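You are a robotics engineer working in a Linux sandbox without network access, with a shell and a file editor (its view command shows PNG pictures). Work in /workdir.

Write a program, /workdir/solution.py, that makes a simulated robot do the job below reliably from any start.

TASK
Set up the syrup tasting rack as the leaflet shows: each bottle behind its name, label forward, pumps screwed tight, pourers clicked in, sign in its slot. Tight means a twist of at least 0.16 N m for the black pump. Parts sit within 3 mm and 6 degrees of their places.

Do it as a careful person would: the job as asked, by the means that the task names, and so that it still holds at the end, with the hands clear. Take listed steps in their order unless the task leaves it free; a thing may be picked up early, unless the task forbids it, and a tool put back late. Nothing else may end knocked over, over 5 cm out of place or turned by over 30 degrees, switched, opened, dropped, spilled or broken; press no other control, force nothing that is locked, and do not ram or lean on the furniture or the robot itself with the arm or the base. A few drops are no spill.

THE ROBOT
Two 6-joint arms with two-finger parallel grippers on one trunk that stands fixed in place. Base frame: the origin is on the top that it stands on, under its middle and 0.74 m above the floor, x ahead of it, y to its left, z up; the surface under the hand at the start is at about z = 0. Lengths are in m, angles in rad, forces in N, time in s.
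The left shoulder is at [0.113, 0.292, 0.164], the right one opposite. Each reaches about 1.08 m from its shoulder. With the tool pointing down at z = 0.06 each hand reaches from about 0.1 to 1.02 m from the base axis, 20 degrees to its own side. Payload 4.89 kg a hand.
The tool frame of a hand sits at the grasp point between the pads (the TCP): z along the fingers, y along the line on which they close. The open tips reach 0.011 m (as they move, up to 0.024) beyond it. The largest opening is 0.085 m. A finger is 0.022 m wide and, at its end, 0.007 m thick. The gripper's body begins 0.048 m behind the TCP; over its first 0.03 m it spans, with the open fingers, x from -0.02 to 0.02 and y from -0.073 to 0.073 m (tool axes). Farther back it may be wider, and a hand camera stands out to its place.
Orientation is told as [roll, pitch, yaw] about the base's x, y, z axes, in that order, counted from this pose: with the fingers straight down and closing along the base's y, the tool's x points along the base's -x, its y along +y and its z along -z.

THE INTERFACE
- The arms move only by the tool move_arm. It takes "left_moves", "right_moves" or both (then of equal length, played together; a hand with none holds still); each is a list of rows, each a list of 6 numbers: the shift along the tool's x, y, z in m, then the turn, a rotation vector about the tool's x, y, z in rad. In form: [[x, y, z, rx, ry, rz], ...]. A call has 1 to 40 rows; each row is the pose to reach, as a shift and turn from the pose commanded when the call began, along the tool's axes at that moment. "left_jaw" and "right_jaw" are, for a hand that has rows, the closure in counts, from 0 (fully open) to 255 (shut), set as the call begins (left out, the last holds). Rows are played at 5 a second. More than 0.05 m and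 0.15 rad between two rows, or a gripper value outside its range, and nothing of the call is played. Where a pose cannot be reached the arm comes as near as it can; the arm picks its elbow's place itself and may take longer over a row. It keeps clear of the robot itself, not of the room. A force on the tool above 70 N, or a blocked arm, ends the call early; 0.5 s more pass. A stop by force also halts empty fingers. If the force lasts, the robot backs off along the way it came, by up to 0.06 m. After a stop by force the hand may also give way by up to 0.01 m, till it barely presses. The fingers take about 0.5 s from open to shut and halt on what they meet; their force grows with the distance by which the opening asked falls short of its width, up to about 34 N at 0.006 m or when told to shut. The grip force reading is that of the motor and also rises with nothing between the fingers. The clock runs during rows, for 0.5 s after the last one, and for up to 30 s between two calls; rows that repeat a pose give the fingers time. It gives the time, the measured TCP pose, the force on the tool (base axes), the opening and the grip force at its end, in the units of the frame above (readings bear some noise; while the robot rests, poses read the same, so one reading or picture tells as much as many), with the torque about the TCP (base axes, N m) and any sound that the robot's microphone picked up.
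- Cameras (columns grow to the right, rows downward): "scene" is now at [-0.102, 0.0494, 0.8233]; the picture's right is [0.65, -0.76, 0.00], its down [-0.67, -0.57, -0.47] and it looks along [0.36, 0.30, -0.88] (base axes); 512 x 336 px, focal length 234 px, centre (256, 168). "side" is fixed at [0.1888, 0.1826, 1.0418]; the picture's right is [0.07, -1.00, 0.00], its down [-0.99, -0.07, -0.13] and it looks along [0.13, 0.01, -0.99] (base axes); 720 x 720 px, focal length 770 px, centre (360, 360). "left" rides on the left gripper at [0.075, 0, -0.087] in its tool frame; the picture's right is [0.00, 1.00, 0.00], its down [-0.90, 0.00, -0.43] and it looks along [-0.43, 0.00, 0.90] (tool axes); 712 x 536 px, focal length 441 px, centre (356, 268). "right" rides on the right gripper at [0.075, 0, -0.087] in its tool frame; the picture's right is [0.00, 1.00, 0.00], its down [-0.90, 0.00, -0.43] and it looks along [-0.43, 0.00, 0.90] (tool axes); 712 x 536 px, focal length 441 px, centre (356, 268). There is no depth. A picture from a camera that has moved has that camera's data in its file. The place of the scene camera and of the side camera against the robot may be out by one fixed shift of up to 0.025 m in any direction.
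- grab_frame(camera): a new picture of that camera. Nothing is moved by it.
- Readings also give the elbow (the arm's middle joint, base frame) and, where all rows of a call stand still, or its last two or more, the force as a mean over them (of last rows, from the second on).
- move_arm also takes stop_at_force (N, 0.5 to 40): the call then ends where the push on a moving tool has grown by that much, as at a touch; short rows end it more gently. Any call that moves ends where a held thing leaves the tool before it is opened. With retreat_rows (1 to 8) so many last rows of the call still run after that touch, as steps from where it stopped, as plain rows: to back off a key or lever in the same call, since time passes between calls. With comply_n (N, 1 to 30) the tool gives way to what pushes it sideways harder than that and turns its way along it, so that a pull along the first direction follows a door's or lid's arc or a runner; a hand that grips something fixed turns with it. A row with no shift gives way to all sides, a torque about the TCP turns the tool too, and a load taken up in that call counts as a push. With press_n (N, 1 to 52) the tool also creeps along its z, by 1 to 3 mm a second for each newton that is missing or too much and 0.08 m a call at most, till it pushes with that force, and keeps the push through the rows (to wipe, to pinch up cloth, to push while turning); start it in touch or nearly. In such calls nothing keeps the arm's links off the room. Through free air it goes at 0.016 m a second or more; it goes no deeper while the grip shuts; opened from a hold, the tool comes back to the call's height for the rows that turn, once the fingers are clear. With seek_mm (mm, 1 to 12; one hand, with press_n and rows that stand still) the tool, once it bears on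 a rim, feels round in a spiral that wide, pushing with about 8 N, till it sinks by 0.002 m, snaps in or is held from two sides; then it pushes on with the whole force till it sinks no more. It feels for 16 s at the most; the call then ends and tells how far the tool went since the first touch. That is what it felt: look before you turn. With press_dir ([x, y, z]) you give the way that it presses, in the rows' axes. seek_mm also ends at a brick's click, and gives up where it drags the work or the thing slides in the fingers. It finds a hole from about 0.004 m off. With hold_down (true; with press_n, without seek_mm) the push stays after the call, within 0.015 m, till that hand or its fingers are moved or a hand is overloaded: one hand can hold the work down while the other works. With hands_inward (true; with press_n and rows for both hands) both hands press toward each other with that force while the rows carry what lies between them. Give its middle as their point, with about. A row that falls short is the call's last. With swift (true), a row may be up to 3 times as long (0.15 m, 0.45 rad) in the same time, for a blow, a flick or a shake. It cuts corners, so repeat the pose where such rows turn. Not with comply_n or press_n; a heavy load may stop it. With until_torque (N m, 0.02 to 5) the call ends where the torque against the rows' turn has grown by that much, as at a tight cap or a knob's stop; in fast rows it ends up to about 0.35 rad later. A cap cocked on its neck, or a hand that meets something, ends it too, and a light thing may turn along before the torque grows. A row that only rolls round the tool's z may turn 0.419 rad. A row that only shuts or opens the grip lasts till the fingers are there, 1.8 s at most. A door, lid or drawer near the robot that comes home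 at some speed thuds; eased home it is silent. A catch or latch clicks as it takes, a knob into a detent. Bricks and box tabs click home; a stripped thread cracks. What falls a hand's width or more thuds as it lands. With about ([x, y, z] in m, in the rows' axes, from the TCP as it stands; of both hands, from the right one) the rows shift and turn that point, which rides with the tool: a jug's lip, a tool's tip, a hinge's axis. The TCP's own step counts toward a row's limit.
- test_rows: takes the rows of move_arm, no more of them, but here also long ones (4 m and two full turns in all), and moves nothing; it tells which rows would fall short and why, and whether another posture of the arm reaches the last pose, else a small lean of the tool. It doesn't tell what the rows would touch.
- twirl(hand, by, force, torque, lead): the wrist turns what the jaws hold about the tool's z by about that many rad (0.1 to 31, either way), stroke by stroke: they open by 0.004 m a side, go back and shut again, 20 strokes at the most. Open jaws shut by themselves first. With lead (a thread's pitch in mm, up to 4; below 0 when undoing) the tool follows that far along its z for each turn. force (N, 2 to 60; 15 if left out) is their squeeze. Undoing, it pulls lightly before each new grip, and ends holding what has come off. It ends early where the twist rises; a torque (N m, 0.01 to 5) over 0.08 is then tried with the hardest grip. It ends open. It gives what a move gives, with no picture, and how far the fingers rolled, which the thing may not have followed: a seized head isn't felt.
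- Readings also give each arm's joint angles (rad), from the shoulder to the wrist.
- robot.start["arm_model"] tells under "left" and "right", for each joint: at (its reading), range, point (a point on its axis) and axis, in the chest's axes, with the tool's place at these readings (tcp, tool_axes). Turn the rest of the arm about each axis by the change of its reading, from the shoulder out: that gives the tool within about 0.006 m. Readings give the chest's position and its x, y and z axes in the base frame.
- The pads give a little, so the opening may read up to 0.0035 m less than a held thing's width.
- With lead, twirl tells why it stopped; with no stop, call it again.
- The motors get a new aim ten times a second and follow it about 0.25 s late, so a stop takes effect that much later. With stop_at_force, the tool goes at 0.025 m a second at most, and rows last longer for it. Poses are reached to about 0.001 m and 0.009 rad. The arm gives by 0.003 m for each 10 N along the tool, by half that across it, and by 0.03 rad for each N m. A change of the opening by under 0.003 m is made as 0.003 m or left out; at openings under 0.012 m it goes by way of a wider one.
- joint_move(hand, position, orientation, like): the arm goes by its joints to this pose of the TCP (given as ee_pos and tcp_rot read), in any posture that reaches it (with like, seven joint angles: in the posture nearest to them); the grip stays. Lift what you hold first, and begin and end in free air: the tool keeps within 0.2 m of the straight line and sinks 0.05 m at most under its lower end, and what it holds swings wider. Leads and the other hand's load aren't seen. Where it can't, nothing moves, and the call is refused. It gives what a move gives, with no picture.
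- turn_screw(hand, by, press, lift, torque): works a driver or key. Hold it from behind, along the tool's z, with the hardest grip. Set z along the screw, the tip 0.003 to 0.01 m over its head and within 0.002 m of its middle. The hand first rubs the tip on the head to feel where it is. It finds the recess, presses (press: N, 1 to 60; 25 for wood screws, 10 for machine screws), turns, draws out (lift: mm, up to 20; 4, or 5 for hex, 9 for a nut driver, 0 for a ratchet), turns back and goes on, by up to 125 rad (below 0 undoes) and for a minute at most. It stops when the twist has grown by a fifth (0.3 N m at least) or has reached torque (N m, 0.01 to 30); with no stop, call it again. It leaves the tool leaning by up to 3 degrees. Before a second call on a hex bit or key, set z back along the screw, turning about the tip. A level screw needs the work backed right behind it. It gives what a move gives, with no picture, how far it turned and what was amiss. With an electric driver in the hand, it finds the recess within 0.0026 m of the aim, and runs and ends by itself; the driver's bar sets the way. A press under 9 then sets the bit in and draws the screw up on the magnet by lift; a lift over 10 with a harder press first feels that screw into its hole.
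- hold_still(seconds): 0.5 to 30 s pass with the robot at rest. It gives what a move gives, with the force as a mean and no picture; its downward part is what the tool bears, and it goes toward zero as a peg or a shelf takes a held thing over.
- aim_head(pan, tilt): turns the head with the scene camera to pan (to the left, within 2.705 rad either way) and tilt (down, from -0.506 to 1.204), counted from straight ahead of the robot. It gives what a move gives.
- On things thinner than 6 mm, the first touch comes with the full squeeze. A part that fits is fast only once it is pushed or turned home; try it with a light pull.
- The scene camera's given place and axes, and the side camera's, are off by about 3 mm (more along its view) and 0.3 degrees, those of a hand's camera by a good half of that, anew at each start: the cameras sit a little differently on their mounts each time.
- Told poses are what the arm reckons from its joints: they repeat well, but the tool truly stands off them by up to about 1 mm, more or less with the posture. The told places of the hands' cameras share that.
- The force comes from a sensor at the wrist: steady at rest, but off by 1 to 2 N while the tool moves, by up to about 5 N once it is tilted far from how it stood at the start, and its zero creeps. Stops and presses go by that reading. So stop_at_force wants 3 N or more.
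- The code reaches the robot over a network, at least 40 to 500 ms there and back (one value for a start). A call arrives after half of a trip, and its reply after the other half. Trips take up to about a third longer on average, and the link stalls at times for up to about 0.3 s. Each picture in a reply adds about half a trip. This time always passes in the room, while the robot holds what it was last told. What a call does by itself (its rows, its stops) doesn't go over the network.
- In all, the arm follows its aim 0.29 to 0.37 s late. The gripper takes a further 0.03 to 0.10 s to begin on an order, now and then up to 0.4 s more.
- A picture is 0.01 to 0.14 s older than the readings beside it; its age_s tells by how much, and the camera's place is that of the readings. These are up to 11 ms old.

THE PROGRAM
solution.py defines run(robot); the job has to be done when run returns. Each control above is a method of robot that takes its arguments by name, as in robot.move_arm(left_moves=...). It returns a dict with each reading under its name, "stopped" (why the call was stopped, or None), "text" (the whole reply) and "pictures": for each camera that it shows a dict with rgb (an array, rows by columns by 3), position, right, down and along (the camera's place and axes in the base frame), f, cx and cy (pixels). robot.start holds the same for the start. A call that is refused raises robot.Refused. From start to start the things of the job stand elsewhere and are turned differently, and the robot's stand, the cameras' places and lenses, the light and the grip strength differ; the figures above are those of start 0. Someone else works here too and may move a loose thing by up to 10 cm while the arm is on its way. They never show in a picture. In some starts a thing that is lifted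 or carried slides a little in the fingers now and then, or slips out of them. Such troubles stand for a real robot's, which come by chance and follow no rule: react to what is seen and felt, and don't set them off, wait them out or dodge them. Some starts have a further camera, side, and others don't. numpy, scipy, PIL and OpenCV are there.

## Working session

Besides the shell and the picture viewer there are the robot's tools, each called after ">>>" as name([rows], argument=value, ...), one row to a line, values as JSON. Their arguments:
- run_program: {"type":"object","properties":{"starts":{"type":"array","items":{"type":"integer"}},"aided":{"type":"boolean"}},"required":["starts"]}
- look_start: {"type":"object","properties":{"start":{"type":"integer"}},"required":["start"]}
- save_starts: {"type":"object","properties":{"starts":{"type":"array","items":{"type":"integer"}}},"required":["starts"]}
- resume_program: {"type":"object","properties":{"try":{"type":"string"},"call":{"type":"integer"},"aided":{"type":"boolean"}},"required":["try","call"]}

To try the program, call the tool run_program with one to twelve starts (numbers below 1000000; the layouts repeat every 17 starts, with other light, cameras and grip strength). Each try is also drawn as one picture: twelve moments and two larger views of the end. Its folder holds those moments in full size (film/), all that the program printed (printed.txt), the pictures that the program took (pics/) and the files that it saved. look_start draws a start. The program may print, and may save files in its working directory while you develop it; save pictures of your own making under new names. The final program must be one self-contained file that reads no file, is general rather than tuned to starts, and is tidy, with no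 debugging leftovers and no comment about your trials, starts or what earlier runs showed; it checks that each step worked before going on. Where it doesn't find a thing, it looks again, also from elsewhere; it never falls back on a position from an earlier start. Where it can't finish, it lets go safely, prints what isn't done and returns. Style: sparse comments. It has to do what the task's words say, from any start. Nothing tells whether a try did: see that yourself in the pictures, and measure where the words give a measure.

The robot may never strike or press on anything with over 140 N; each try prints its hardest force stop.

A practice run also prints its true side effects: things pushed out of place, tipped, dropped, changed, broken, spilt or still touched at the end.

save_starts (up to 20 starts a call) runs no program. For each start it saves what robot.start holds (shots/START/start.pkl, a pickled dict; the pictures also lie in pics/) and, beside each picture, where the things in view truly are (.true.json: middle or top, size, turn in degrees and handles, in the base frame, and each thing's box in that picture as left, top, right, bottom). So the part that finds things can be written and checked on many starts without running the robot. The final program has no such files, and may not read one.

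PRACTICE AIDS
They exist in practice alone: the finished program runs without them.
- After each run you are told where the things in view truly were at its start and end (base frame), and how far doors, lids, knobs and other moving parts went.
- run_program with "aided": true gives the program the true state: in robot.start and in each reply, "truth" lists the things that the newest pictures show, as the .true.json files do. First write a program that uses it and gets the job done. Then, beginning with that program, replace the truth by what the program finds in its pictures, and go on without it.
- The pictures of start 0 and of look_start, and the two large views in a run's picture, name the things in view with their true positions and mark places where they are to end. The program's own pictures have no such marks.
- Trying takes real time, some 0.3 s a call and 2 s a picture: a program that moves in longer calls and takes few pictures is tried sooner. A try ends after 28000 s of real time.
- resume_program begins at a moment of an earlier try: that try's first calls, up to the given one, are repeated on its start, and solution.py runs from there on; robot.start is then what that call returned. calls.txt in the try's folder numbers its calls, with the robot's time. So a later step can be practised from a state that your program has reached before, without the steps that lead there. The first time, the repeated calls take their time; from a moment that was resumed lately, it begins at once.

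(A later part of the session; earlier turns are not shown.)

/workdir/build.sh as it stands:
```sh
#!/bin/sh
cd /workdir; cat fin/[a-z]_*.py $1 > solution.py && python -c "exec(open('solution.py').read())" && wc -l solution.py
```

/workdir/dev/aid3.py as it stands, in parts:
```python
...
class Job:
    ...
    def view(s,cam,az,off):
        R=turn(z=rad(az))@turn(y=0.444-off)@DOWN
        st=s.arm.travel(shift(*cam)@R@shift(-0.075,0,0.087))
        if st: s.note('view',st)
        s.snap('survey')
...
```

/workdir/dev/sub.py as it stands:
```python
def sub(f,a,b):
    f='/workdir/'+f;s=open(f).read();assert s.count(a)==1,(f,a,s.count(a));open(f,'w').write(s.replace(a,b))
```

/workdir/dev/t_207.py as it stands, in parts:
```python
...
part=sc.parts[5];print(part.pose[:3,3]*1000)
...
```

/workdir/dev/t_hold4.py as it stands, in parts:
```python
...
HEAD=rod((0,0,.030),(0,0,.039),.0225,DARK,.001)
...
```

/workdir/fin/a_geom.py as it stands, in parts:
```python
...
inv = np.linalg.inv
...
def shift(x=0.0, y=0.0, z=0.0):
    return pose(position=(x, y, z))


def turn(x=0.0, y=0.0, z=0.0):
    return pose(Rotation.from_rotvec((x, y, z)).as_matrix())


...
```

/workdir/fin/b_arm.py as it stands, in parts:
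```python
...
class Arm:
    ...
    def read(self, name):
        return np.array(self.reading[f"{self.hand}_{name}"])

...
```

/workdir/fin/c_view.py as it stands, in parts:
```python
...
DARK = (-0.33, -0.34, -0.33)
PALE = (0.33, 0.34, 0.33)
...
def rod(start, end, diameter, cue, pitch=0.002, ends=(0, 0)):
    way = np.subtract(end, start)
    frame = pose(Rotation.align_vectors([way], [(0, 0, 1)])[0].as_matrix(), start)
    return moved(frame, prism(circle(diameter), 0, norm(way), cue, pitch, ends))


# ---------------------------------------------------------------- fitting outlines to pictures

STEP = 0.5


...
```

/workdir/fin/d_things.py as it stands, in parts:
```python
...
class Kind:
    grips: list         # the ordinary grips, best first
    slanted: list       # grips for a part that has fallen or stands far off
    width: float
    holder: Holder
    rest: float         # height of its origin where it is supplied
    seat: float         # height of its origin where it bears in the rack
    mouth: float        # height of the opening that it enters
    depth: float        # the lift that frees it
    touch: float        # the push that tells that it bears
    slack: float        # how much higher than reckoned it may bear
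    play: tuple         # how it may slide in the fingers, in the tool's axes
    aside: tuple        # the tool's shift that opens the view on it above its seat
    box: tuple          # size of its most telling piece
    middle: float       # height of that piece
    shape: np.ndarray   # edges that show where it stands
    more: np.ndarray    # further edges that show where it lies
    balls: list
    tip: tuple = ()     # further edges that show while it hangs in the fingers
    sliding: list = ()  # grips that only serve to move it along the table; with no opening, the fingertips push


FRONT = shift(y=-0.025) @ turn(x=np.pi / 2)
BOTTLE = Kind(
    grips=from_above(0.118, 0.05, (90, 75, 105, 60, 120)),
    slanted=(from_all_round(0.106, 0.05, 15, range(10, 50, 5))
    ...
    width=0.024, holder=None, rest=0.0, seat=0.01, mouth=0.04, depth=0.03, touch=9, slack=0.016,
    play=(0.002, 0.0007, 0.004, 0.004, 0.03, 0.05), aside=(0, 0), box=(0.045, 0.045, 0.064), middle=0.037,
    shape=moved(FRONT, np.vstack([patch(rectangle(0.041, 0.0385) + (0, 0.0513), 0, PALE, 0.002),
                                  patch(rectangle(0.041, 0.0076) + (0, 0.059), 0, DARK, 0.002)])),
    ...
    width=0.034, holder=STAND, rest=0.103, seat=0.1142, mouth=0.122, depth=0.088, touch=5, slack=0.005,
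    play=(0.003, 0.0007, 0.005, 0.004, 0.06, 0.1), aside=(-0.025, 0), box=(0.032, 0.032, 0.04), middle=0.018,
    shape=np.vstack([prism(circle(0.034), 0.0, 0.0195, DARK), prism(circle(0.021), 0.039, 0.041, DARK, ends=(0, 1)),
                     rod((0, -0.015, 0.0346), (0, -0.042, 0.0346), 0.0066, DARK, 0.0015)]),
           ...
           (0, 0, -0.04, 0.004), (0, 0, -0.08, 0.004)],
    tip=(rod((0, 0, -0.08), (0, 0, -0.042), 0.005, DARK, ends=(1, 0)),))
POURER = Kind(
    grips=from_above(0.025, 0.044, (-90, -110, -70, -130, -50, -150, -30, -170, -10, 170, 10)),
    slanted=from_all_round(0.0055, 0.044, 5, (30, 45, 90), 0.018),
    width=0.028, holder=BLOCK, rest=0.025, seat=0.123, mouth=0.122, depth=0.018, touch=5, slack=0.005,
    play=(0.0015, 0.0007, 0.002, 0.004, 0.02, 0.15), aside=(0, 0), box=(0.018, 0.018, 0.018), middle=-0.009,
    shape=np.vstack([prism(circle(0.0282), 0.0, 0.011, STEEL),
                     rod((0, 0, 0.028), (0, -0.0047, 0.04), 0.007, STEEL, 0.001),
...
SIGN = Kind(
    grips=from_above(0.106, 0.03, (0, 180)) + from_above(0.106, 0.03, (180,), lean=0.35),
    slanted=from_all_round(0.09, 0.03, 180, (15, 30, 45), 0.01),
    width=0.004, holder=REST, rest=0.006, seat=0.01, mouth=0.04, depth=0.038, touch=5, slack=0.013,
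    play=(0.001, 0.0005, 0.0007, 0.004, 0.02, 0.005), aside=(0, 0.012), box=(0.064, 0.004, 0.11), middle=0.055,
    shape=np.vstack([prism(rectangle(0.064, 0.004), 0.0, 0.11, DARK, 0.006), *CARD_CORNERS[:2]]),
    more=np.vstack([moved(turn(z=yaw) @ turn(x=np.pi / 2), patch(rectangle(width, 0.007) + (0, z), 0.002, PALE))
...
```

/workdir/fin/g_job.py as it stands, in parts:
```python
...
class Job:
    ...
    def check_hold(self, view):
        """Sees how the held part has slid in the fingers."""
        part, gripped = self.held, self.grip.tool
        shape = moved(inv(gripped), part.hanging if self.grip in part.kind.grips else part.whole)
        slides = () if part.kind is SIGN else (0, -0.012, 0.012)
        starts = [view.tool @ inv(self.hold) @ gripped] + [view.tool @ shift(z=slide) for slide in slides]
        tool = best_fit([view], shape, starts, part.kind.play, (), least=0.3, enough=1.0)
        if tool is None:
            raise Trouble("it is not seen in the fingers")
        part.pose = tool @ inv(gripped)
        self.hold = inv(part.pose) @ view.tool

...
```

```bash
cd /workdir && cat dev/t_hold4.py dev/t_hold5.py dev/t_207.py dev/t_207c.py dev/par.sh dev/wrap.py; ls runs | tail -20; ls cache
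```

```text
exec(open('/workdir/dev/fz.py').read())
H=pickle.load(open('/workdir/cache/pumps.pkl','rb'))
part=Part('p',PUMP,0);END=rod((0,0,-.08),(0,0,-.079),.005,DARK,ends=(1,0))
HEAD=rod((0,0,.030),(0,0,.039),.0225,DARK,.001)
TOP=patch(circle(.031),.0205,DARK)[:,:];TOP=np.vstack([TOP[TOP[:,1]>.008]]*2)
NECK=patch(circle(.0225),.029,PALE);NECK=np.vstack([NECK[NECK[:,1]>.005]]*2)
DOME=prism(circle(.034),0,.001,DARK,ends=(1,0));DOME=DOME[DOME[:,1]>.005]
T3=(0,-.1,.1);T5=(0,-.08,.08,-.16,.16,.24)
VAR=[('old',[],.003,(0,),(0,)),('x1',[],.001,(0,-.008),T3),('x1+tip',[END]*2,.001,(0,-.008),T3),('x1+tip+head',[END]*2+[HEAD],.001,(0,-.008),T3),('all',[END]*2+[HEAD,TOP,NECK,DOME],.001,(0,-.008),T3),('all5',[END]*2+[HEAD,TOP,NECK,DOME],.001,(0,-.008),T5),('x.5',[END]*3+[HEAD,DOME],.0005,(0,-.008),T5)]
def true_pose(e):
    P=e['tool']@inv(e['grip']);t=min((t for t in e['truth'] if t['name']=='black pump'),key=lambda t:norm(np.array(t['centre'])-P[:3,3]))
    C=[]
    for th in rad(np.arange(-16,16,.25)):
        Q=e['tool']@turn(y=th)@inv(e['grip']);Q=turn(z=wrap(rad(t['yaw'])-yaw_of(Q))*0)@Q;Q=shift(*(t['centre']-apply(Q,(0,-.014,-.0195))))@Q
        C.append((abs(np.degrees(tilt_of(Q))-t['tilt'])+200*abs(apply(inv(e['tool'])@Q,(0,0,.01))[0]),th,Q))
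    return min(C,key=lambda c:c[0])[1:]
out=[]
for n,(r,i,e) in enumerate(H):
    if n%2!=int(sys.argv[1]): continue
    v=VV(dict(e,pic=dict(e['pic'])));g=e['grip'];th,Q=true_pose(e);row=[];I=inv(v.tool)
    for name,extra,sx,zs,ts in VAR:
        shape=moved(inv(g),np.vstack([part.hanging]+extra))
        R=[fit([v],shape,v.tool@shift(z=z+.016)@turn(y=t)@shift(z=-.016),(sx,)+PUMP.play[1:],())[:2] for z in zs for t in ts];t,sh=max(R,key=lambda r:r[1]);p=t@inv(g)
        d=lambda z:(apply(I@p,(0,0,z))-apply(I@Q,(0,0,z)))*1000
        row.append((name,sh,np.r_[d(-.08)[0],d(.01)[[0,2]]]))
    out.append((r,i,np.degrees(th),apply(I@Q,(0,0,.01))*1000-(0,0,16),row))
pickle.dump(out,open(f'/tmp/h{sys.argv[1]}.pkl','wb'))
import pickle,numpy as np
np.set_printoptions(precision=1,suppress=True,linewidth=170)
O=sorted(pickle.load(open('/tmp/h0.pkl','rb'))+pickle.load(open('/tmp/h1.pkl','rb')),key=lambda o:o[:2])
for k in range(len(O[0][4])):
    A=[o for o in O if o[0][:3]!='040'];E=np.array([o[4][k][2] for o in A])
    print('%-12s'%O[0][4][k][0],'tipx,collar x,z mean',E.mean(0),'sd',E.std(0),'max',abs(E).max(0),'share min %.2f'%min(o[4][k][1] for o in A))
for o in O:
    if o[0][:3]=='040' or any(abs(r[2][0])>3.5 for r in o[4]): print(o[0][:3],o[0][-3:],'t%.0f x%.0f z%.0f|'%(o[2],o[3][0],o[3][2]),' '.join('%.2f(%.0f,%.0f,%.0f)'%(s,*c) for _,s,c in o[4]))
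exec(open('/workdir/dev/plain.py').read())
run='035_start207';B=blocks(run);sc=Scene();sc.update([pview(run,n) for n in B[0]])
for p in sc.parts[:5]: p.pose=sc.seat(p)
part=sc.parts[5];print(part.pose[:3,3]*1000)
for n in (222,225): print(sc.recheck(part,pview(run,n,.055,sc.mount)),part.pose[:3,3]*1000)
e=dict(holders={n:sc.holders[h] for h,n in zip(HOLDERS,HN)},mount=sc.mount,leaflet=sc.leaflet,poses={p.name:p.pose for p in sc.parts})
open('/workdir/dev/x_207.py','w').write('\nE=pickle.loads(%r)\n'%pickle.dumps({k:({a:b.tolist() for a,b in v.items()} if isinstance(v,dict) else v.tolist()) for k,v in e.items()})+'''
def work(s):
    sc=s.scene;sc.holders={h:np.array(E['holders'][n]) for h,n in HN.items()};sc.mount=np.array(E['mount']);sc.calibrated=True;sc.leaflet=np.array(E['leaflet'])
    for p in sc.parts: p.pose=np.array(E['poses'][p.name])
    s.planner=Planner(sc);part=sc.parts[5];s.held=part;s.grip=PUMP.grips[0];s.hold=s.grip.tool;s.source=part.pose;CUR[0]=part.name
    s.carry_height=lambda:.24
    try: s.insert(part)
    except Trouble as t: print(t)
    for e in LOG:
        t=min((t for t in e['truth'] if t['name']=='black pump'),key=lambda t:norm(np.array(t['centre'])-e['tool'][:3,3]));print(t['yaw'],t['tilt'],apply(inv(e['tool']),t['centre'])*1000,t.get('up'),list(t))
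    print('\\n'.join(EV))
Job.work=work
def judge(r): pass
''')
sys_argv=None
s=open('/workdir/dev/t_hold4.py').read();exec(s[:s.index('out=[]')])
ims=[]
for r,i,e in [h for h in H if h[0][:3]=='040'][:6:5]+[h for h in H if h[0]=='036_start209'][:1]:
    v=VV(e);g=e['grip'];th,Q=true_pose(e);S=np.vstack([part.hanging]+VAR[5][1]);shape=moved(inv(g),S)
    t,sh,_=fit([v],shape,Q@g,(.001,.0007,.001,.004,.01,.1),());print(sh,as_row(inv(Q@g)@t)*(1e3,1e3,1e3,57,57,57),np.degrees(th))
    R=[fit([v],shape,v.tool@shift(z=z+.016)@turn(y=t)@shift(z=-.016),(.001,)+PUMP.play[1:],())[:2] for z in (0,-.008) for t in T5];t,sh=max(R,key=lambda r:r[1]);print(sh,as_row(inv(Q@g)@t)*(1e3,1e3,1e3,57,57,57))
    u=v.project(apply(Q,(0,0,-.08))).round().astype(int);print((v.image[u[1]-10:u[1]+24:2,u[0]-1:u[0]+2,:3].mean((1,2))*100).round())
    im=cv2.resize((np.clip(v.image[...,:3]*.8,0,1)**.7*255).astype(np.uint8),None,fx=2,fy=2,interpolation=cv2.INTER_CUBIC)
    s=moved(t@inv(g),S);tc=v.camera[:3,3]-s[:,:3];l,rr=((s[:,k:k+3]*tc).sum(1)>0 for k in(6,9));uv=v.project(s[l!=rr][:,:3])
    for u in uv: cv2.circle(im,tuple(((u+.5)*2-.5).round().astype(int).tolist()),1,(255,0,0) if v.sample(u[None,None])[1][0,0] else (0,0,255),-1)
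    ims.append(im[380:1072,560:860])
sheet(ims,3)
#!/bin/sh
cd /workdir; export OMP_NUM_THREADS=1; s=$1; shift
timeout 570 python $s 0 "$@" > /tmp/a0 2>&1 & timeout 570 python $s 1 "$@" > /tmp/a1 2>&1; wait; cat /tmp/a0 /tmp/a1


# ======== dev only
import pickle,sys,traceback,time as _time
def truth_pose(t):
    n=t['name'];c=t['centre'];P=upright(*c,rad(t['yaw']))
    if 'bottle' in n: return P@shift(z=-0.056)
    if n=='black pump': return P@shift(0,0.014,0.0195)
    if n=='steel pourer': return P@shift(0,0.0015,-0.020)
    if n=='tasting sign': return P@shift(z=-0.055)
    return at_height(P,0)
HN=dict(zip(HOLDERS,('rack','pump stand','pourer block','sign rest')));LOG=[];EV=[];JOB=[None]
np.set_printoptions(precision=1,suppress=True,linewidth=170)
def ev(*a):
    EV.append('%6.1f '%JOB[0].arm.reading['time']+' '.join(str(x) for x in a))
class Spy:
    def __init__(s,r): s.r=r;s.n=0
    def __getattr__(s,k):
        v=getattr(s.r,k)
        if not callable(v) or k=='Refused': return v
        def f(**kw):
            s.n+=1;o=v(**kw)
            if k=='grab_frame': s.last=o
            elif JOB[0] is not None:
                h=[l for l in o['text'].splitlines() if l.startswith('heard')]
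                if h or o.get('stopped'): ev('   call',s.n,k,(o.get('stopped') or '')[:70],h,np.array(o['right_ee_pos'])*1000,o['right_contact_force'])
            return o
        return f
_look=Job.look
def look(s):
    v=_look(s);g=s.robot.last;pic=dict(g['pictures']['right']);pic['rgb']=cv2.imencode('.png',pic['rgb'])[1]
    tag=sys._getframe(1).f_code.co_name;tag=sys._getframe(2).f_code.co_name if tag=='w' else tag
    LOG.append(dict(tag=tag,cam='right',pic=pic,tool=v.tool,opening=float(s.arm.read('opening')),truth=g.get('truth',[]),part=CUR[0],held=s.held and s.held.name,grip=s.grip and s.grip.tool,mount=s.scene.mount,call=s.robot.n,
        poses={p.name:p.pose for p in s.scene.parts},holders={HN[h]:p for h,p in s.scene.holders.items()},hold=s.hold,leaflet=s.scene.leaflet))
    return v
Job.look=look;CUR=[None]
def terr(part):
    n={BOTTLE:part.name,PUMP:'black pump',POURER:'steel pourer',SIGN:'tasting sign'}[part.kind]
    c=[t for t in LOG[-1]['truth'] if n in t['name']]
    if not c or part.pose is None: return None
    t=min(c,key=lambda t:norm(truth_pose(t)[:3,3]-part.pose[:3,3]));d=as_row(inv(truth_pose(t))@part.pose);return np.r_[d[:3]*1000,np.degrees(d[5]),t['tilt']]
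def mm(r): return np.r_[r[:3]*1000,np.degrees(r[3:])]
def spy(cls,name,after):
    f=getattr(cls,name)
    def w(s,*a,**k):
        try: r=f(s,*a,**k)
        except Trouble as e: ev(name,'raised',e);raise
        after(s,r,*a);return r
    setattr(cls,name,w)
_do=Job.do
def do(s,part): CUR[0]=part.name;ev('==',part.name,'call',s.robot.n);_do(s,part)
Job.do=do
_init=Job.__init__
def init(s,r): _init(s,r);JOB[0]=s
Job.__init__=init
spy(Scene,'update',lambda s,r,*a:ev('update',len(s.holders),'missing',[p.name for p in r],'fallen',[(p.name,p.pose[:3,3]*1000,p.pose[:3,2]) for p in s.parts if p.pose is not None and not p.standing],'pic',len(LOG)-1))
spy(Scene,'recheck',lambda s,r,p,v:ev('recheck',r,terr(p),'pic',len(LOG)-1))
spy(Job,'check_hold',lambda s,r,v:ev('hold',mm(as_row(inv(s.hold)@s.grip.tool)),terr(s.held),'pic',len(LOG)-1))
_mh=Scene.move_holder
def mh(s,h,p):
    if h is RACK and h in s.holders and JOB[0]: ev('rack',mm(as_row(inv(s.holders[h])@p))[[0,1,5]])
    _mh(s,h,p)
Scene.move_holder=mh
spy(Job,'lower',lambda s,r,g,*a:ev('lower',r,mm(as_row(inv(g)@s.held.pose))))
spy(Job,'inspect',lambda s,r,p:ev('inspect',mm(r)[[0,1,2,5]]))
spy(Planner,'plan',lambda s,r,p:r[1] is not None and ev('plan grip',mm(as_row(r[0].tool@DOWN)),'lean',int(np.degrees(lean_of(p.pose@r[0].tool))),int(np.degrees(lean_of(r[1]@r[0].tool))),'goal',r[1][:3,3]*1000,int(np.degrees(tilt_of(r[1])))))
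spy(Job,'take',lambda *a:0)
spy(Job,'screw',lambda s,r,p:ev('screwed'))
def judge(robot):
    robot.aim_head(pan=.8,tilt=1.1);T=robot.grab_frame(camera='scene').get('truth',[]);R=[t for t in T if t['name']=='tasting rack']
    if not R: return
    R=truth_pose(R[0]);E=[]
    for p in JOB[0].scene.parts:
        n={BOTTLE:p.name,PUMP:'black pump',POURER:'steel pourer',SIGN:'tasting sign'}[p.kind];z={BOTTLE:.066,PUMP:.086,POURER:.142,SIGN:.065}[p.kind]
        c=[(mm(as_row(inv(R@shift(p.along))@at_height(truth_pose(t),0))),t) for t in T if n in t['name']]
        if not c: E.append((p.name,-1,-1,0));continue
        d,t=min(c,key=lambda c:norm(c[0][:2]));E.append((p.name,norm(d[:2]),abs(d[5]) if p.kind is not SIGN else min(abs(d[5]),180-abs(d[5])),(t['centre'][2]-z)*1000))
    print('JUDGE xy %s %.1f, yaw %s %.0f,'%(*max(E,key=lambda e:e[1])[:2],*max(E,key=lambda e:e[2])[:3:2]),'z/unseen',[(e[0],round(e[3])) for e in E if abs(e[3])>.5 or e[1]<0])
_run=run
def run(robot):
    try: _run(Spy(robot));judge(robot)
    except Exception: traceback.print_exc(file=sys.stdout)
    finally:
        pickle.dump(LOG,open('log.pkl','wb'));open('events.txt','w').write('\n'.join(EV)+'\n')
        if JOB[0]: print('t',JOB[0].arm.reading['time'],'calls',JOB[0].robot.n,'pics',len(LOG),'failed lowers',sum('lower False' in e for e in EV))
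035_start204
035_start205
035_start206
035_start207
035_start208
035_start209
035_start210
035_start211
036_start209
037_start209
038_start209
039_start220
039_start221
039_start222
039_start223
039_start224
039_start225
039_start226
039_start227
040_start207
015_start55.pkl
015_start60.pkl
015_start62.pkl
015_start64.pkl
016_start101.pkl
016_start102.pkl
016_start103.pkl
016_start104.pkl
016_start105.pkl
016_start106.pkl
016_start107.pkl
016_start108.pkl
016_start109.pkl
016_start110.pkl
016_start55.pkl
016_start64.pkl
fallen.pkl
holds.pkl
holds2.pkl
lay.pkl
mv0.pkl
mv1.pkl
pc0.pkl
pc1.pkl
pourers.pkl
pumps.pkl
sc
signs.pkl
```

```bash
cd /workdir && cat dev/fz.py && python dev/t_hold5.py 2>&1 | head -40
```

```text
exec(open('/workdir/dev/lg.py').read().replace("exec(open('/workdir/src/a_geom.py').read()+open('/workdir/src/b_arm.py').read()+open('/workdir/src/c_parts.py').read())","exec(''.join(open(f).read() for f in sorted(glob.glob('/workdir/fin/[a-z]_*.py'))))"))
_s=open('/workdir/dev/vz.py').read();import time
exec(_s[_s.index('def V('):])
_s=open('/workdir/dev/surv.py').read()
exec(_s[_s.index('SR='):_s.index('def shape_of')]);exec(_s[_s.index('def tnear'):])
FLAVOURS=tuple(SYRUPS)
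def tname(part): return {BOTTLE:part.name,PUMP:'black pump',POURER:'steel pourer',SIGN:'tasting sign'}[part.kind]
def perr(part,P,T):
    c=tp(T,tname(part))
    if P is None or not c: return None
    return e3(P,min(c,key=lambda Q:norm(Q[:3,3]-P[:3,3])))
HN=('rack','pump stand','pourer block','sign rest')
def scene_of(e):
    sc=Scene();sc.holders={h:e['holders'][n] for h,n in zip(HOLDERS,HN) if n in e['holders']};sc.mount=e['mount'];sc.calibrated=True;sc.leaflet=e.get('leaflet')
    for p in sc.parts: p.pose=e['poses'][p.name]
    return sc
def part_of(sc,name): return [p for p in sc.parts if p.name==name][0]
def rawlog(run): return pickle.load(open(glob.glob(f'/workdir/runs/{run}*/log.pkl')[0],'rb'))
def VV(e):
    if e['pic']['rgb'].ndim<3: e['pic']['rgb']=cv2.imdecode(e['pic']['rgb'],1)
    return V(e,e['mount'])
def runs(pat): return [d.split('/')[-2] for d in sorted(glob.glob(f'/workdir/runs/{pat}*/log.pkl'))]
def surveys(run):
    "(first index, entries) of each block of ring looks"
    L=rawlog(run);out=[];i=0
    while i<len(L):
        if L[i]['tag']=='look_round':
            j=i
            while j+1<len(L) and L[j+1]['tag']=='look_round' and not (j>i and np.allclose(L[j+1]['tool'],L[0]['tool'],atol=.02)): j+=1
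            out.append((i,L[i:j+1]));i=j
        i+=1
    return out
old          tipx,collar x,z mean [-0.5  0.1 -0.1] sd [1.3 0.7 0.6] max [5.5 2.  2.4] share min 0.53
x1           tipx,collar x,z mean [-0.4  0.   0.1] sd [1.4 0.8 0.8] max [5.1 3.5 4.9] share min 0.53
x1+tip       tipx,collar x,z mean [-0.4  0.1 -0. ] sd [1.3 0.7 0.5] max [5.2 2.1 1.5] share min 0.58
x1+tip+head  tipx,collar x,z mean [-0.2  0.6 -0.5] sd [1.3 0.7 0.6] max [5.3 2.6 1.7] share min 0.54
all          tipx,collar x,z mean [-0.3  0.5 -0.4] sd [1.3 0.7 0.5] max [5.2 2.1 1.6] share min 0.55
all5         tipx,collar x,z mean [-0.3  0.5 -0.4] sd [1.3 0.6 0.5] max [5.2 2.2 1.6] share min 0.55
x.5          tipx,collar x,z mean [-0.2  0.4 -0.4] sd [1.3 0.7 0.6] max [5.2 1.8 1.5] share min 0.55
029 151 t4 x1 z-5| 0.72(-5,1,-1) 0.74(-2,0,-0) 0.74(-2,-0,-0) 0.75(-1,0,-1) 0.71(-2,0,-1) 0.71(-2,0,-1) 0.75(-2,-0,-0)
032 170 t-0 x1 z0| 0.59(-2,-1,0) 0.59(-4,-3,5) 0.63(-2,-1,0) 0.61(-2,-1,-0) 0.60(-2,-1,-0) 0.60(-2,-1,-0) 0.63(-2,-1,-0)
032 174 t-2 x1 z-3| 0.78(4,-1,-1) 0.78(4,-1,-1) 0.81(4,-1,-1) 0.81(4,-0,-2) 0.76(4,-1,-1) 0.76(4,-0,-1) 0.83(4,-1,-1)
036 209 t-2 x1 z-3| 0.63(2,0,-2) 0.66(5,-0,-1) 0.70(5,-1,-1) 0.70(5,-0,-2) 0.67(5,-0,-2) 0.67(5,-0,-2) 0.72(5,-0,-1)
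036 209 t-2 x1 z-5| 0.78(4,-1,-0) 0.78(4,-1,-0) 0.82(4,-1,0) 0.83(5,-1,-1) 0.77(5,-1,-1) 0.77(5,-1,-1) 0.85(5,-0,-1)
040 207 t5 x-1 z-11| 0.49(-14,-4,8) 0.63(-12,2,-4) 0.63(-11,2,-3) 0.67(-7,1,-2) 0.62(-4,1,-1) 0.62(-4,1,-1) 0.69(-7,1,-2)
040 207 t5 x-1 z-11| 0.49(-12,-4,7) 0.62(-11,2,-4) 0.63(-11,2,-4) 0.66(-6,1,-2) 0.62(-4,0,-1) 0.62(-4,0,-1) 0.68(-6,1,-2)
040 207 t4 x-0 z-11| 0.49(-13,-5,7) 0.66(-13,1,-3) 0.64(-6,-0,-1) 0.67(-7,-0,-1) 0.63(-5,-1,-1) 0.62(-4,-1,-1) 0.69(-6,-0,-1)
040 207 t4 x0 z-11| 0.50(-13,-5,7) 0.66(-13,1,-3) 0.63(-13,1,-3) 0.66(-9,-1,-1) 0.62(-5,-1,-1) 0.62(-6,-1,-1) 0.68(-6,-1,-1)
040 207 t5 x-1 z-12| 0.50(-14,-4,7) 0.64(-13,2,-3) 0.62(-11,2,-2) 0.66(-9,0,-1) 0.61(-6,0,-1) 0.61(-4,0,-0) 0.68(-7,0,-1)
040 207 t10 x-1 z-11| 0.52(-16,-1,2) 0.63(-17,2,-3) 0.62(-12,1,-2) 0.66(-12,1,-1) 0.58(-12,1,-1) 0.58(-12,1,-1) 0.67(-12,1,-1)
040 207 t12 x0 z-11| 0.43(-16,-2,8) 0.62(-16,0,-2) 0.60(-10,-1,-1) 0.65(-10,-1,-1) 0.56(-10,-1,-1) 0.57(-7,-1,-0) 0.66(-11,-1,-1)
040 207 t14 x0 z-12| 0.49(-17,-2,2) 0.58(-20,1,-3) 0.57(-13,-0,-1) 0.60(-13,-0,-1) 0.54(-13,-0,-1) 0.55(-7,-1,-0) 0.62(-13,-0,-1)
```

```bash
cd /workdir && python - <<'E'
s=open('dev/t_hold4.py').read()
i=s.index("VAR=[");j=s.index("\n",i)
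s=s[:i]+'''rim=lambda d,z,c:rod((0,0,z),(0,0,z+.001),d,c,ends=(1,0))
T4=(0,-.08,.08,.16,-.16)
VAR=[('a31',[END]*2+[HEAD,rim(.034,0,DARK)]+[rim(.031,.0205,DARK),rim(.0225,.029,PALE)]*2,.001,(0,-.008),T4),
('a28',[END]*2+[HEAD,rim(.034,0,DARK)]+[rim(.028,.0205,DARK),rim(.0225,.029,PALE)]*2,.001,(0,-.008),T4),
('b28',[END]*2+[HEAD]+[rim(.028,.0205,DARK),rim(.0225,.029,PALE)],.001,(0,-.008),T4),
('neck',[END]*2+[HEAD]+[rim(.0225,.029,PALE)]*2,.001,(0,-.008),T4),
('e5',[END]*5+[HEAD],.001,(0,-.008),T4),
('e4neck',[END]*4+[HEAD]+[rim(.0225,.029,PALE)]*2,.001,(0,-.01),T4)]'''+s[j:]
open('dev/t_hold4b.py','w').write(s)
E
time dev/par.sh dev/t_hold4b.py; python dev/t_hold5.py
```

```text
a31          tipx,collar x,z mean [ 0.2  0.8 -1.6] sd [1.7 1.  2.2] max [6.2 3.5 6. ] share min 0.50
a28          tipx,collar x,z mean [-0.4  0.7 -0.6] sd [1.5 0.7 0.5] max [5.1 2.3 1.7] share min 0.55
b28          tipx,collar x,z mean [-0.1  0.9 -0.8] sd [1.4 0.7 0.5] max [5.3 2.6 1.9] share min 0.53
neck         tipx,collar x,z mean [-0.2  0.6 -0.6] sd [1.3 0.6 0.6] max [5.3 2.2 1.8] share min 0.56
e5           tipx,collar x,z mean [-0.2  0.6 -0.5] sd [1.3 0.7 0.6] max [5.2 2.3 1.6] share min 0.59
e4neck       tipx,collar x,z mean [-0.3  0.6 -0.5] sd [1.6 0.6 0.6] max [7.5 2.2 1.9] share min 0.54
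029 151 t4 x1 z-5| 0.65(-2,0,-0) 0.72(-5,0,-2) 0.73(-1,1,-1) 0.72(-1,1,-1) 0.75(-1,0,-1) 0.72(-1,1,-1)
029 165 t-1 x-0 z-2| 0.69(4,1,-5) 0.74(2,-0,-1) 0.75(3,0,-1) 0.75(3,0,-1) 0.82(3,0,-1) 0.78(3,0,-1)
032 174 t0 x-1 z0| 0.50(-1,1,-0) 0.55(-3,1,-1) 0.53(-3,1,-1) 0.56(-1,1,-1) 0.59(-1,1,-0) 0.54(-8,-0,-1)
032 174 t-2 x1 z-3| 0.72(6,1,-6) 0.76(4,-0,-1) 0.80(4,-0,-2) 0.77(4,-0,-2) 0.84(4,-0,-2) 0.79(4,-0,-2)
036 209 t-2 x1 z-3| 0.62(5,-0,-1) 0.68(5,0,-2) 0.68(5,0,-2) 0.67(5,0,-2) 0.73(5,-0,-1) 0.70(5,0,-2)
036 209 t-2 x1 z-5| 0.72(6,1,-4) 0.78(5,-1,-1) 0.79(5,-0,-1) 0.78(5,-0,-1) 0.86(5,-1,-1) 0.81(5,-0,-1)
040 207 t5 x-1 z-11| 0.57(-4,1,-1) 0.64(-5,0,-1) 0.65(-6,0,-1) 0.61(-4,0,-1) 0.68(-7,1,-2) 0.62(-1,1,-1)
040 207 t5 x-1 z-11| 0.57(-4,0,-1) 0.65(-4,0,-2) 0.64(-5,0,-2) 0.61(-4,0,-1) 0.66(-6,1,-2) 0.63(-6,0,-2)
040 207 t4 x-0 z-11| 0.57(-5,-1,-1) 0.66(-5,-1,-1) 0.64(-6,-1,-1) 0.61(-5,-1,-1) 0.67(-6,-0,-1) 0.64(-6,-1,-1)
040 207 t4 x0 z-11| 0.58(-5,-1,-1) 0.66(-6,-1,-1) 0.65(-7,-1,-1) 0.61(-5,-1,-0) 0.65(-9,-1,-1) 0.62(-6,-1,-1)
040 207 t5 x-1 z-12| 0.56(-6,0,-1) 0.66(-5,0,-0) 0.65(-6,-0,-0) 0.62(-6,0,-0) 0.65(-11,1,-2) 0.63(-6,0,-0)
040 207 t10 x-1 z-11| 0.55(-12,1,-1) 0.59(-7,-0,-0) 0.58(-8,-0,-0) 0.57(-12,1,-1) 0.65(-12,1,-1) 0.58(-7,-0,-0)
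040 207 t12 x0 z-11| 0.54(-13,-0,-1) 0.54(-5,-1,-0) 0.54(-11,-1,-1) 0.56(-11,-1,-1) 0.62(-13,-0,-1) 0.56(-11,-0,-1)
040 207 t14 x0 z-12| 0.52(-13,-0,-1) 0.52(-7,-1,-0) 0.52(-12,-1,-2) 0.54(-8,-1,-0) 0.59(-13,-0,-1) 0.55(-8,-1,-0)
real	1m33.043s
user	2m59.743s
sys	0m0.608s
```

```bash
cd /workdir && cp -r fin old/fin3 && python - <<'E'
exec(open('dev/sub.py').read())
sub('fin/c_view.py','''

# ---------------------------------------------------------------- fitting outlines to pictures
''','''

def rim(diameter, z, cue):
    """The near half of a ring, as seen from above."""
    return rod((0, 0, z), (0, 0, z + 0.001), diameter, cue, ends=(1, 0))


# ---------------------------------------------------------------- fitting outlines to pictures
''')
sub('fin/d_things.py','''    play: tuple         # how it may slide in the fingers, in the tool's axes
''','''    slips: list         # how it may have slid in the fingers, in the tool's axes
    play: tuple         # the spread round each of these
''')
sub('fin/d_things.py','''FRONT = shift(y=-0.025) @ turn(x=np.pi / 2)
''','''FRONT = shift(y=-0.025) @ turn(x=np.pi / 2)
UP_OR_DOWN = [shift(z=z) for z in (0, -0.012, 0.012)]
''')
sub('fin/d_things.py','''    play=(0.002, 0.0007, 0.004, 0.004, 0.03, 0.05), aside=(0, 0), box=(0.045, 0.045, 0.064), middle=0.037,
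''','''    slips=UP_OR_DOWN, play=(0.002, 0.0007, 0.004, 0.004, 0.03, 0.05),
    aside=(0, 0), box=(0.045, 0.045, 0.064), middle=0.037,
''')
sub('fin/d_things.py','''    play=(0.003, 0.0007, 0.005, 0.004, 0.06, 0.1), aside=(-0.025, 0), box=(0.032, 0.032, 0.04), middle=0.018,
''','''    slips=[shift(z=z + 0.016) @ turn(y=tilt) @ shift(z=-0.016)
           for z in (0, -0.008) for tilt in (0, -0.08, 0.08, -0.16, 0.16)],
    play=(0.001, 0.0007, 0.005, 0.004, 0.06, 0.1), aside=(-0.025, 0), box=(0.032, 0.032, 0.04), middle=0.018,
''')
sub('fin/d_things.py','''    tip=(rod((0, 0, -0.08), (0, 0, -0.042), 0.005, DARK, ends=(1, 0)),))
''','''    tip=(rod((0, 0, -0.08), (0, 0, -0.042), 0.005, DARK, ends=(1, 0)),
         rod((0, 0, 0.03), (0, 0, 0.039), 0.0225, DARK, 0.001), *[rim(0.005, -0.08, DARK), rim(0.0225, 0.029, PALE)] * 2))
''')
sub('fin/d_things.py','''    play=(0.0015, 0.0007, 0.002, 0.004, 0.02, 0.15), aside=(0, 0), box=(0.018, 0.018, 0.018), middle=-0.009,
''','''    slips=UP_OR_DOWN, play=(0.0015, 0.0007, 0.002, 0.004, 0.02, 0.15),
    aside=(0, 0), box=(0.018, 0.018, 0.018), middle=-0.009,
''')
sub('fin/d_things.py','''    play=(0.001, 0.0005, 0.0007, 0.004, 0.02, 0.005), aside=(0, 0.012), box=(0.064, 0.004, 0.11), middle=0.055,
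''','''    slips=[], play=(0.001, 0.0005, 0.0007, 0.004, 0.02, 0.005),
    aside=(0, 0.012), box=(0.064, 0.004, 0.11), middle=0.055,
''')
sub('fin/g_job.py','''        slides = () if part.kind is SIGN else (0, -0.012, 0.012)
        starts = [view.tool @ inv(self.hold) @ gripped] + [view.tool @ shift(z=slide) for slide in slides]
''','''        starts = [view.tool @ inv(self.hold) @ gripped] + [view.tool @ slip for slip in part.kind.slips]
''')
E
awk 'length>120{print FILENAME": "FNR": "length}' fin/*.py; python dev/t_207.py; ./build.sh "dev/wrap.py dev/x_207.py"
```

```text
fin/d_things.py: 240: 122
[301.  -18.8 103. ]
True [300.7 -18.5 103. ]
True [301.2 -18.6 103. ]
1500 solution.py
```

>>> resume_program(try="035_start207", call=201, aided=true)

```text
start 207: the program ran to its end; ended at 324 s after 7 calls; force stops 0; side effects: syrup pump2 is still touched; picture: runs/041_start207/film.png
truly, at the start (base frame, m): tasting rack middle [0.2, 0.259, 0.02], turned -132.0 degrees; rose sample bottle middle [0.42, 0.262, 0.056], turned -152.0 degrees; mint sample bottle middle [0.475, 0.137, 0.056], turned 107.0 degrees; mango sample bottle middle [0.347, 0.225, 0.056], turned -130.0 degrees; blueberry sample bottle middle [0.471, 0.347, 0.056], turned -141.0 degrees; caramel sample bottle middle [0.561, 0.268, 0.056], turned -138.0 degrees; tasting sign middle [0.171, 0.009, 0.061], turned -148.0 degrees; black pump middle [0.413, 0.061, 0.084], turned 42.0 degrees; black pump middle [0.362, 0.016, 0.084], turned 42.0 degrees; black pump middle [0.311, -0.029, 0.084], turned 42.0 degrees; steel pourer middle [0.28, 0.14, 0.045], turned -131.0 degrees; steel pourer middle [0.237, 0.091, 0.045], turned -131.0 degrees; pump stand middle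 [0.353, 0.027, 0.052], turned -48.0 degrees; leaflet middle [0.614, 0.005, 0.133], turned -143.0 degrees; pourer block middle [0.26, 0.115, 0.013], turned -131.0 degrees; sign rest middle [0.171, 0.009, 0.013], turned -148.0 degrees
truly, at the end (base frame, m): tasting rack middle [0.2, 0.259, 0.02], turned -132.0 degrees; rose sample bottle middle [0.319, 0.393, 0.066], turned -132.0 degrees; mint sample bottle middle [0.271, 0.34, 0.066], turned -132.0 degrees; mango sample bottle middle [0.223, 0.286, 0.066], turned -132.0 degrees; blueberry sample bottle middle [0.176, 0.233, 0.066], turned -132.0 degrees; caramel sample bottle middle [0.128, 0.18, 0.066], turned -132.0 degrees; tasting sign middle [0.171, 0.009, 0.061], turned -148.0 degrees; black pump middle [0.413, 0.061, 0.084], turned 42.0 degrees; black pump middle [0.362, 0.016, 0.084], turned 42.0 degrees; black pump middle [0.308, 0.403, 0.095], turned -130.0 degrees; steel pourer middle [0.28, 0.14, 0.045], turned -131.0 degrees; steel pourer middle [0.237, 0.091, 0.045], turned -131.0 degrees; pourer block middle [0.26, 0.115, 0.013], turned -131.0 degrees; pump stand middle [0.353, 0.027, 0.052], turned -48.0 degrees; sign rest middle [0.171, 0.009, 0.013], turned -148.0 degrees
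-131.0 5 [-12.6   0.3  35.8] None ['name', 'centre', 'size', 'yaw', 'tilt', 'foot_top_z']
 317.9 hold [ -1.5  -0.3 -11.7   0.    2.1   1.1] [ 0.1 -1.7  2.  -1.5  5. ] pic 0
 317.9 rack [-0.8  0.8  0. ]
 319.2    call 7 move_arm stopped in row 18 (right hand): the force on the tool changed by as mu [] [319.6 393.1 129.4] [-0.5, -1.0, 1.2]
 324.0 lower True [ 0.  -0.4  1.  -0.4 -0.1  0.3]
Not done: rose, mint, mango, blueberry, caramel, rose pump, mango pump, caramel pump, mint pourer, blueberry pourer, sign
t 324.0 calls 7 pics 1 failed lowers 0
```

```bash
cd /workdir && python - <<'E'
exec(open('dev/sub.py').read())
sub('fin/d_things.py','''    tip=(rod((0, 0, -0.08), (0, 0, -0.042), 0.005, DARK, ends=(1, 0)),
         rod((0, 0, 0.03), (0, 0, 0.039), 0.0225, DARK, 0.001), *[rim(0.005, -0.08, DARK), rim(0.0225, 0.029, PALE)] * 2))
''','''    tip=(rod((0, 0, -0.08), (0, 0, -0.042), 0.005, DARK, ends=(1, 0)),
         rod((0, 0, 0.03), (0, 0, 0.039), 0.0225, DARK, 0.001),
         *[rim(0.005, -0.08, DARK), rim(0.0225, 0.029, PALE)] * 2))
''')
E
awk 'length>120{print FILENAME": "FNR": "length}' fin/*.py; ./build.sh; python -m pyflakes solution.py 2>&1 | head; grep -n "dev only\|pickle\|open(" solution.py
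```

```text
1401 solution.py
python3.13: No module named pyflakes
```

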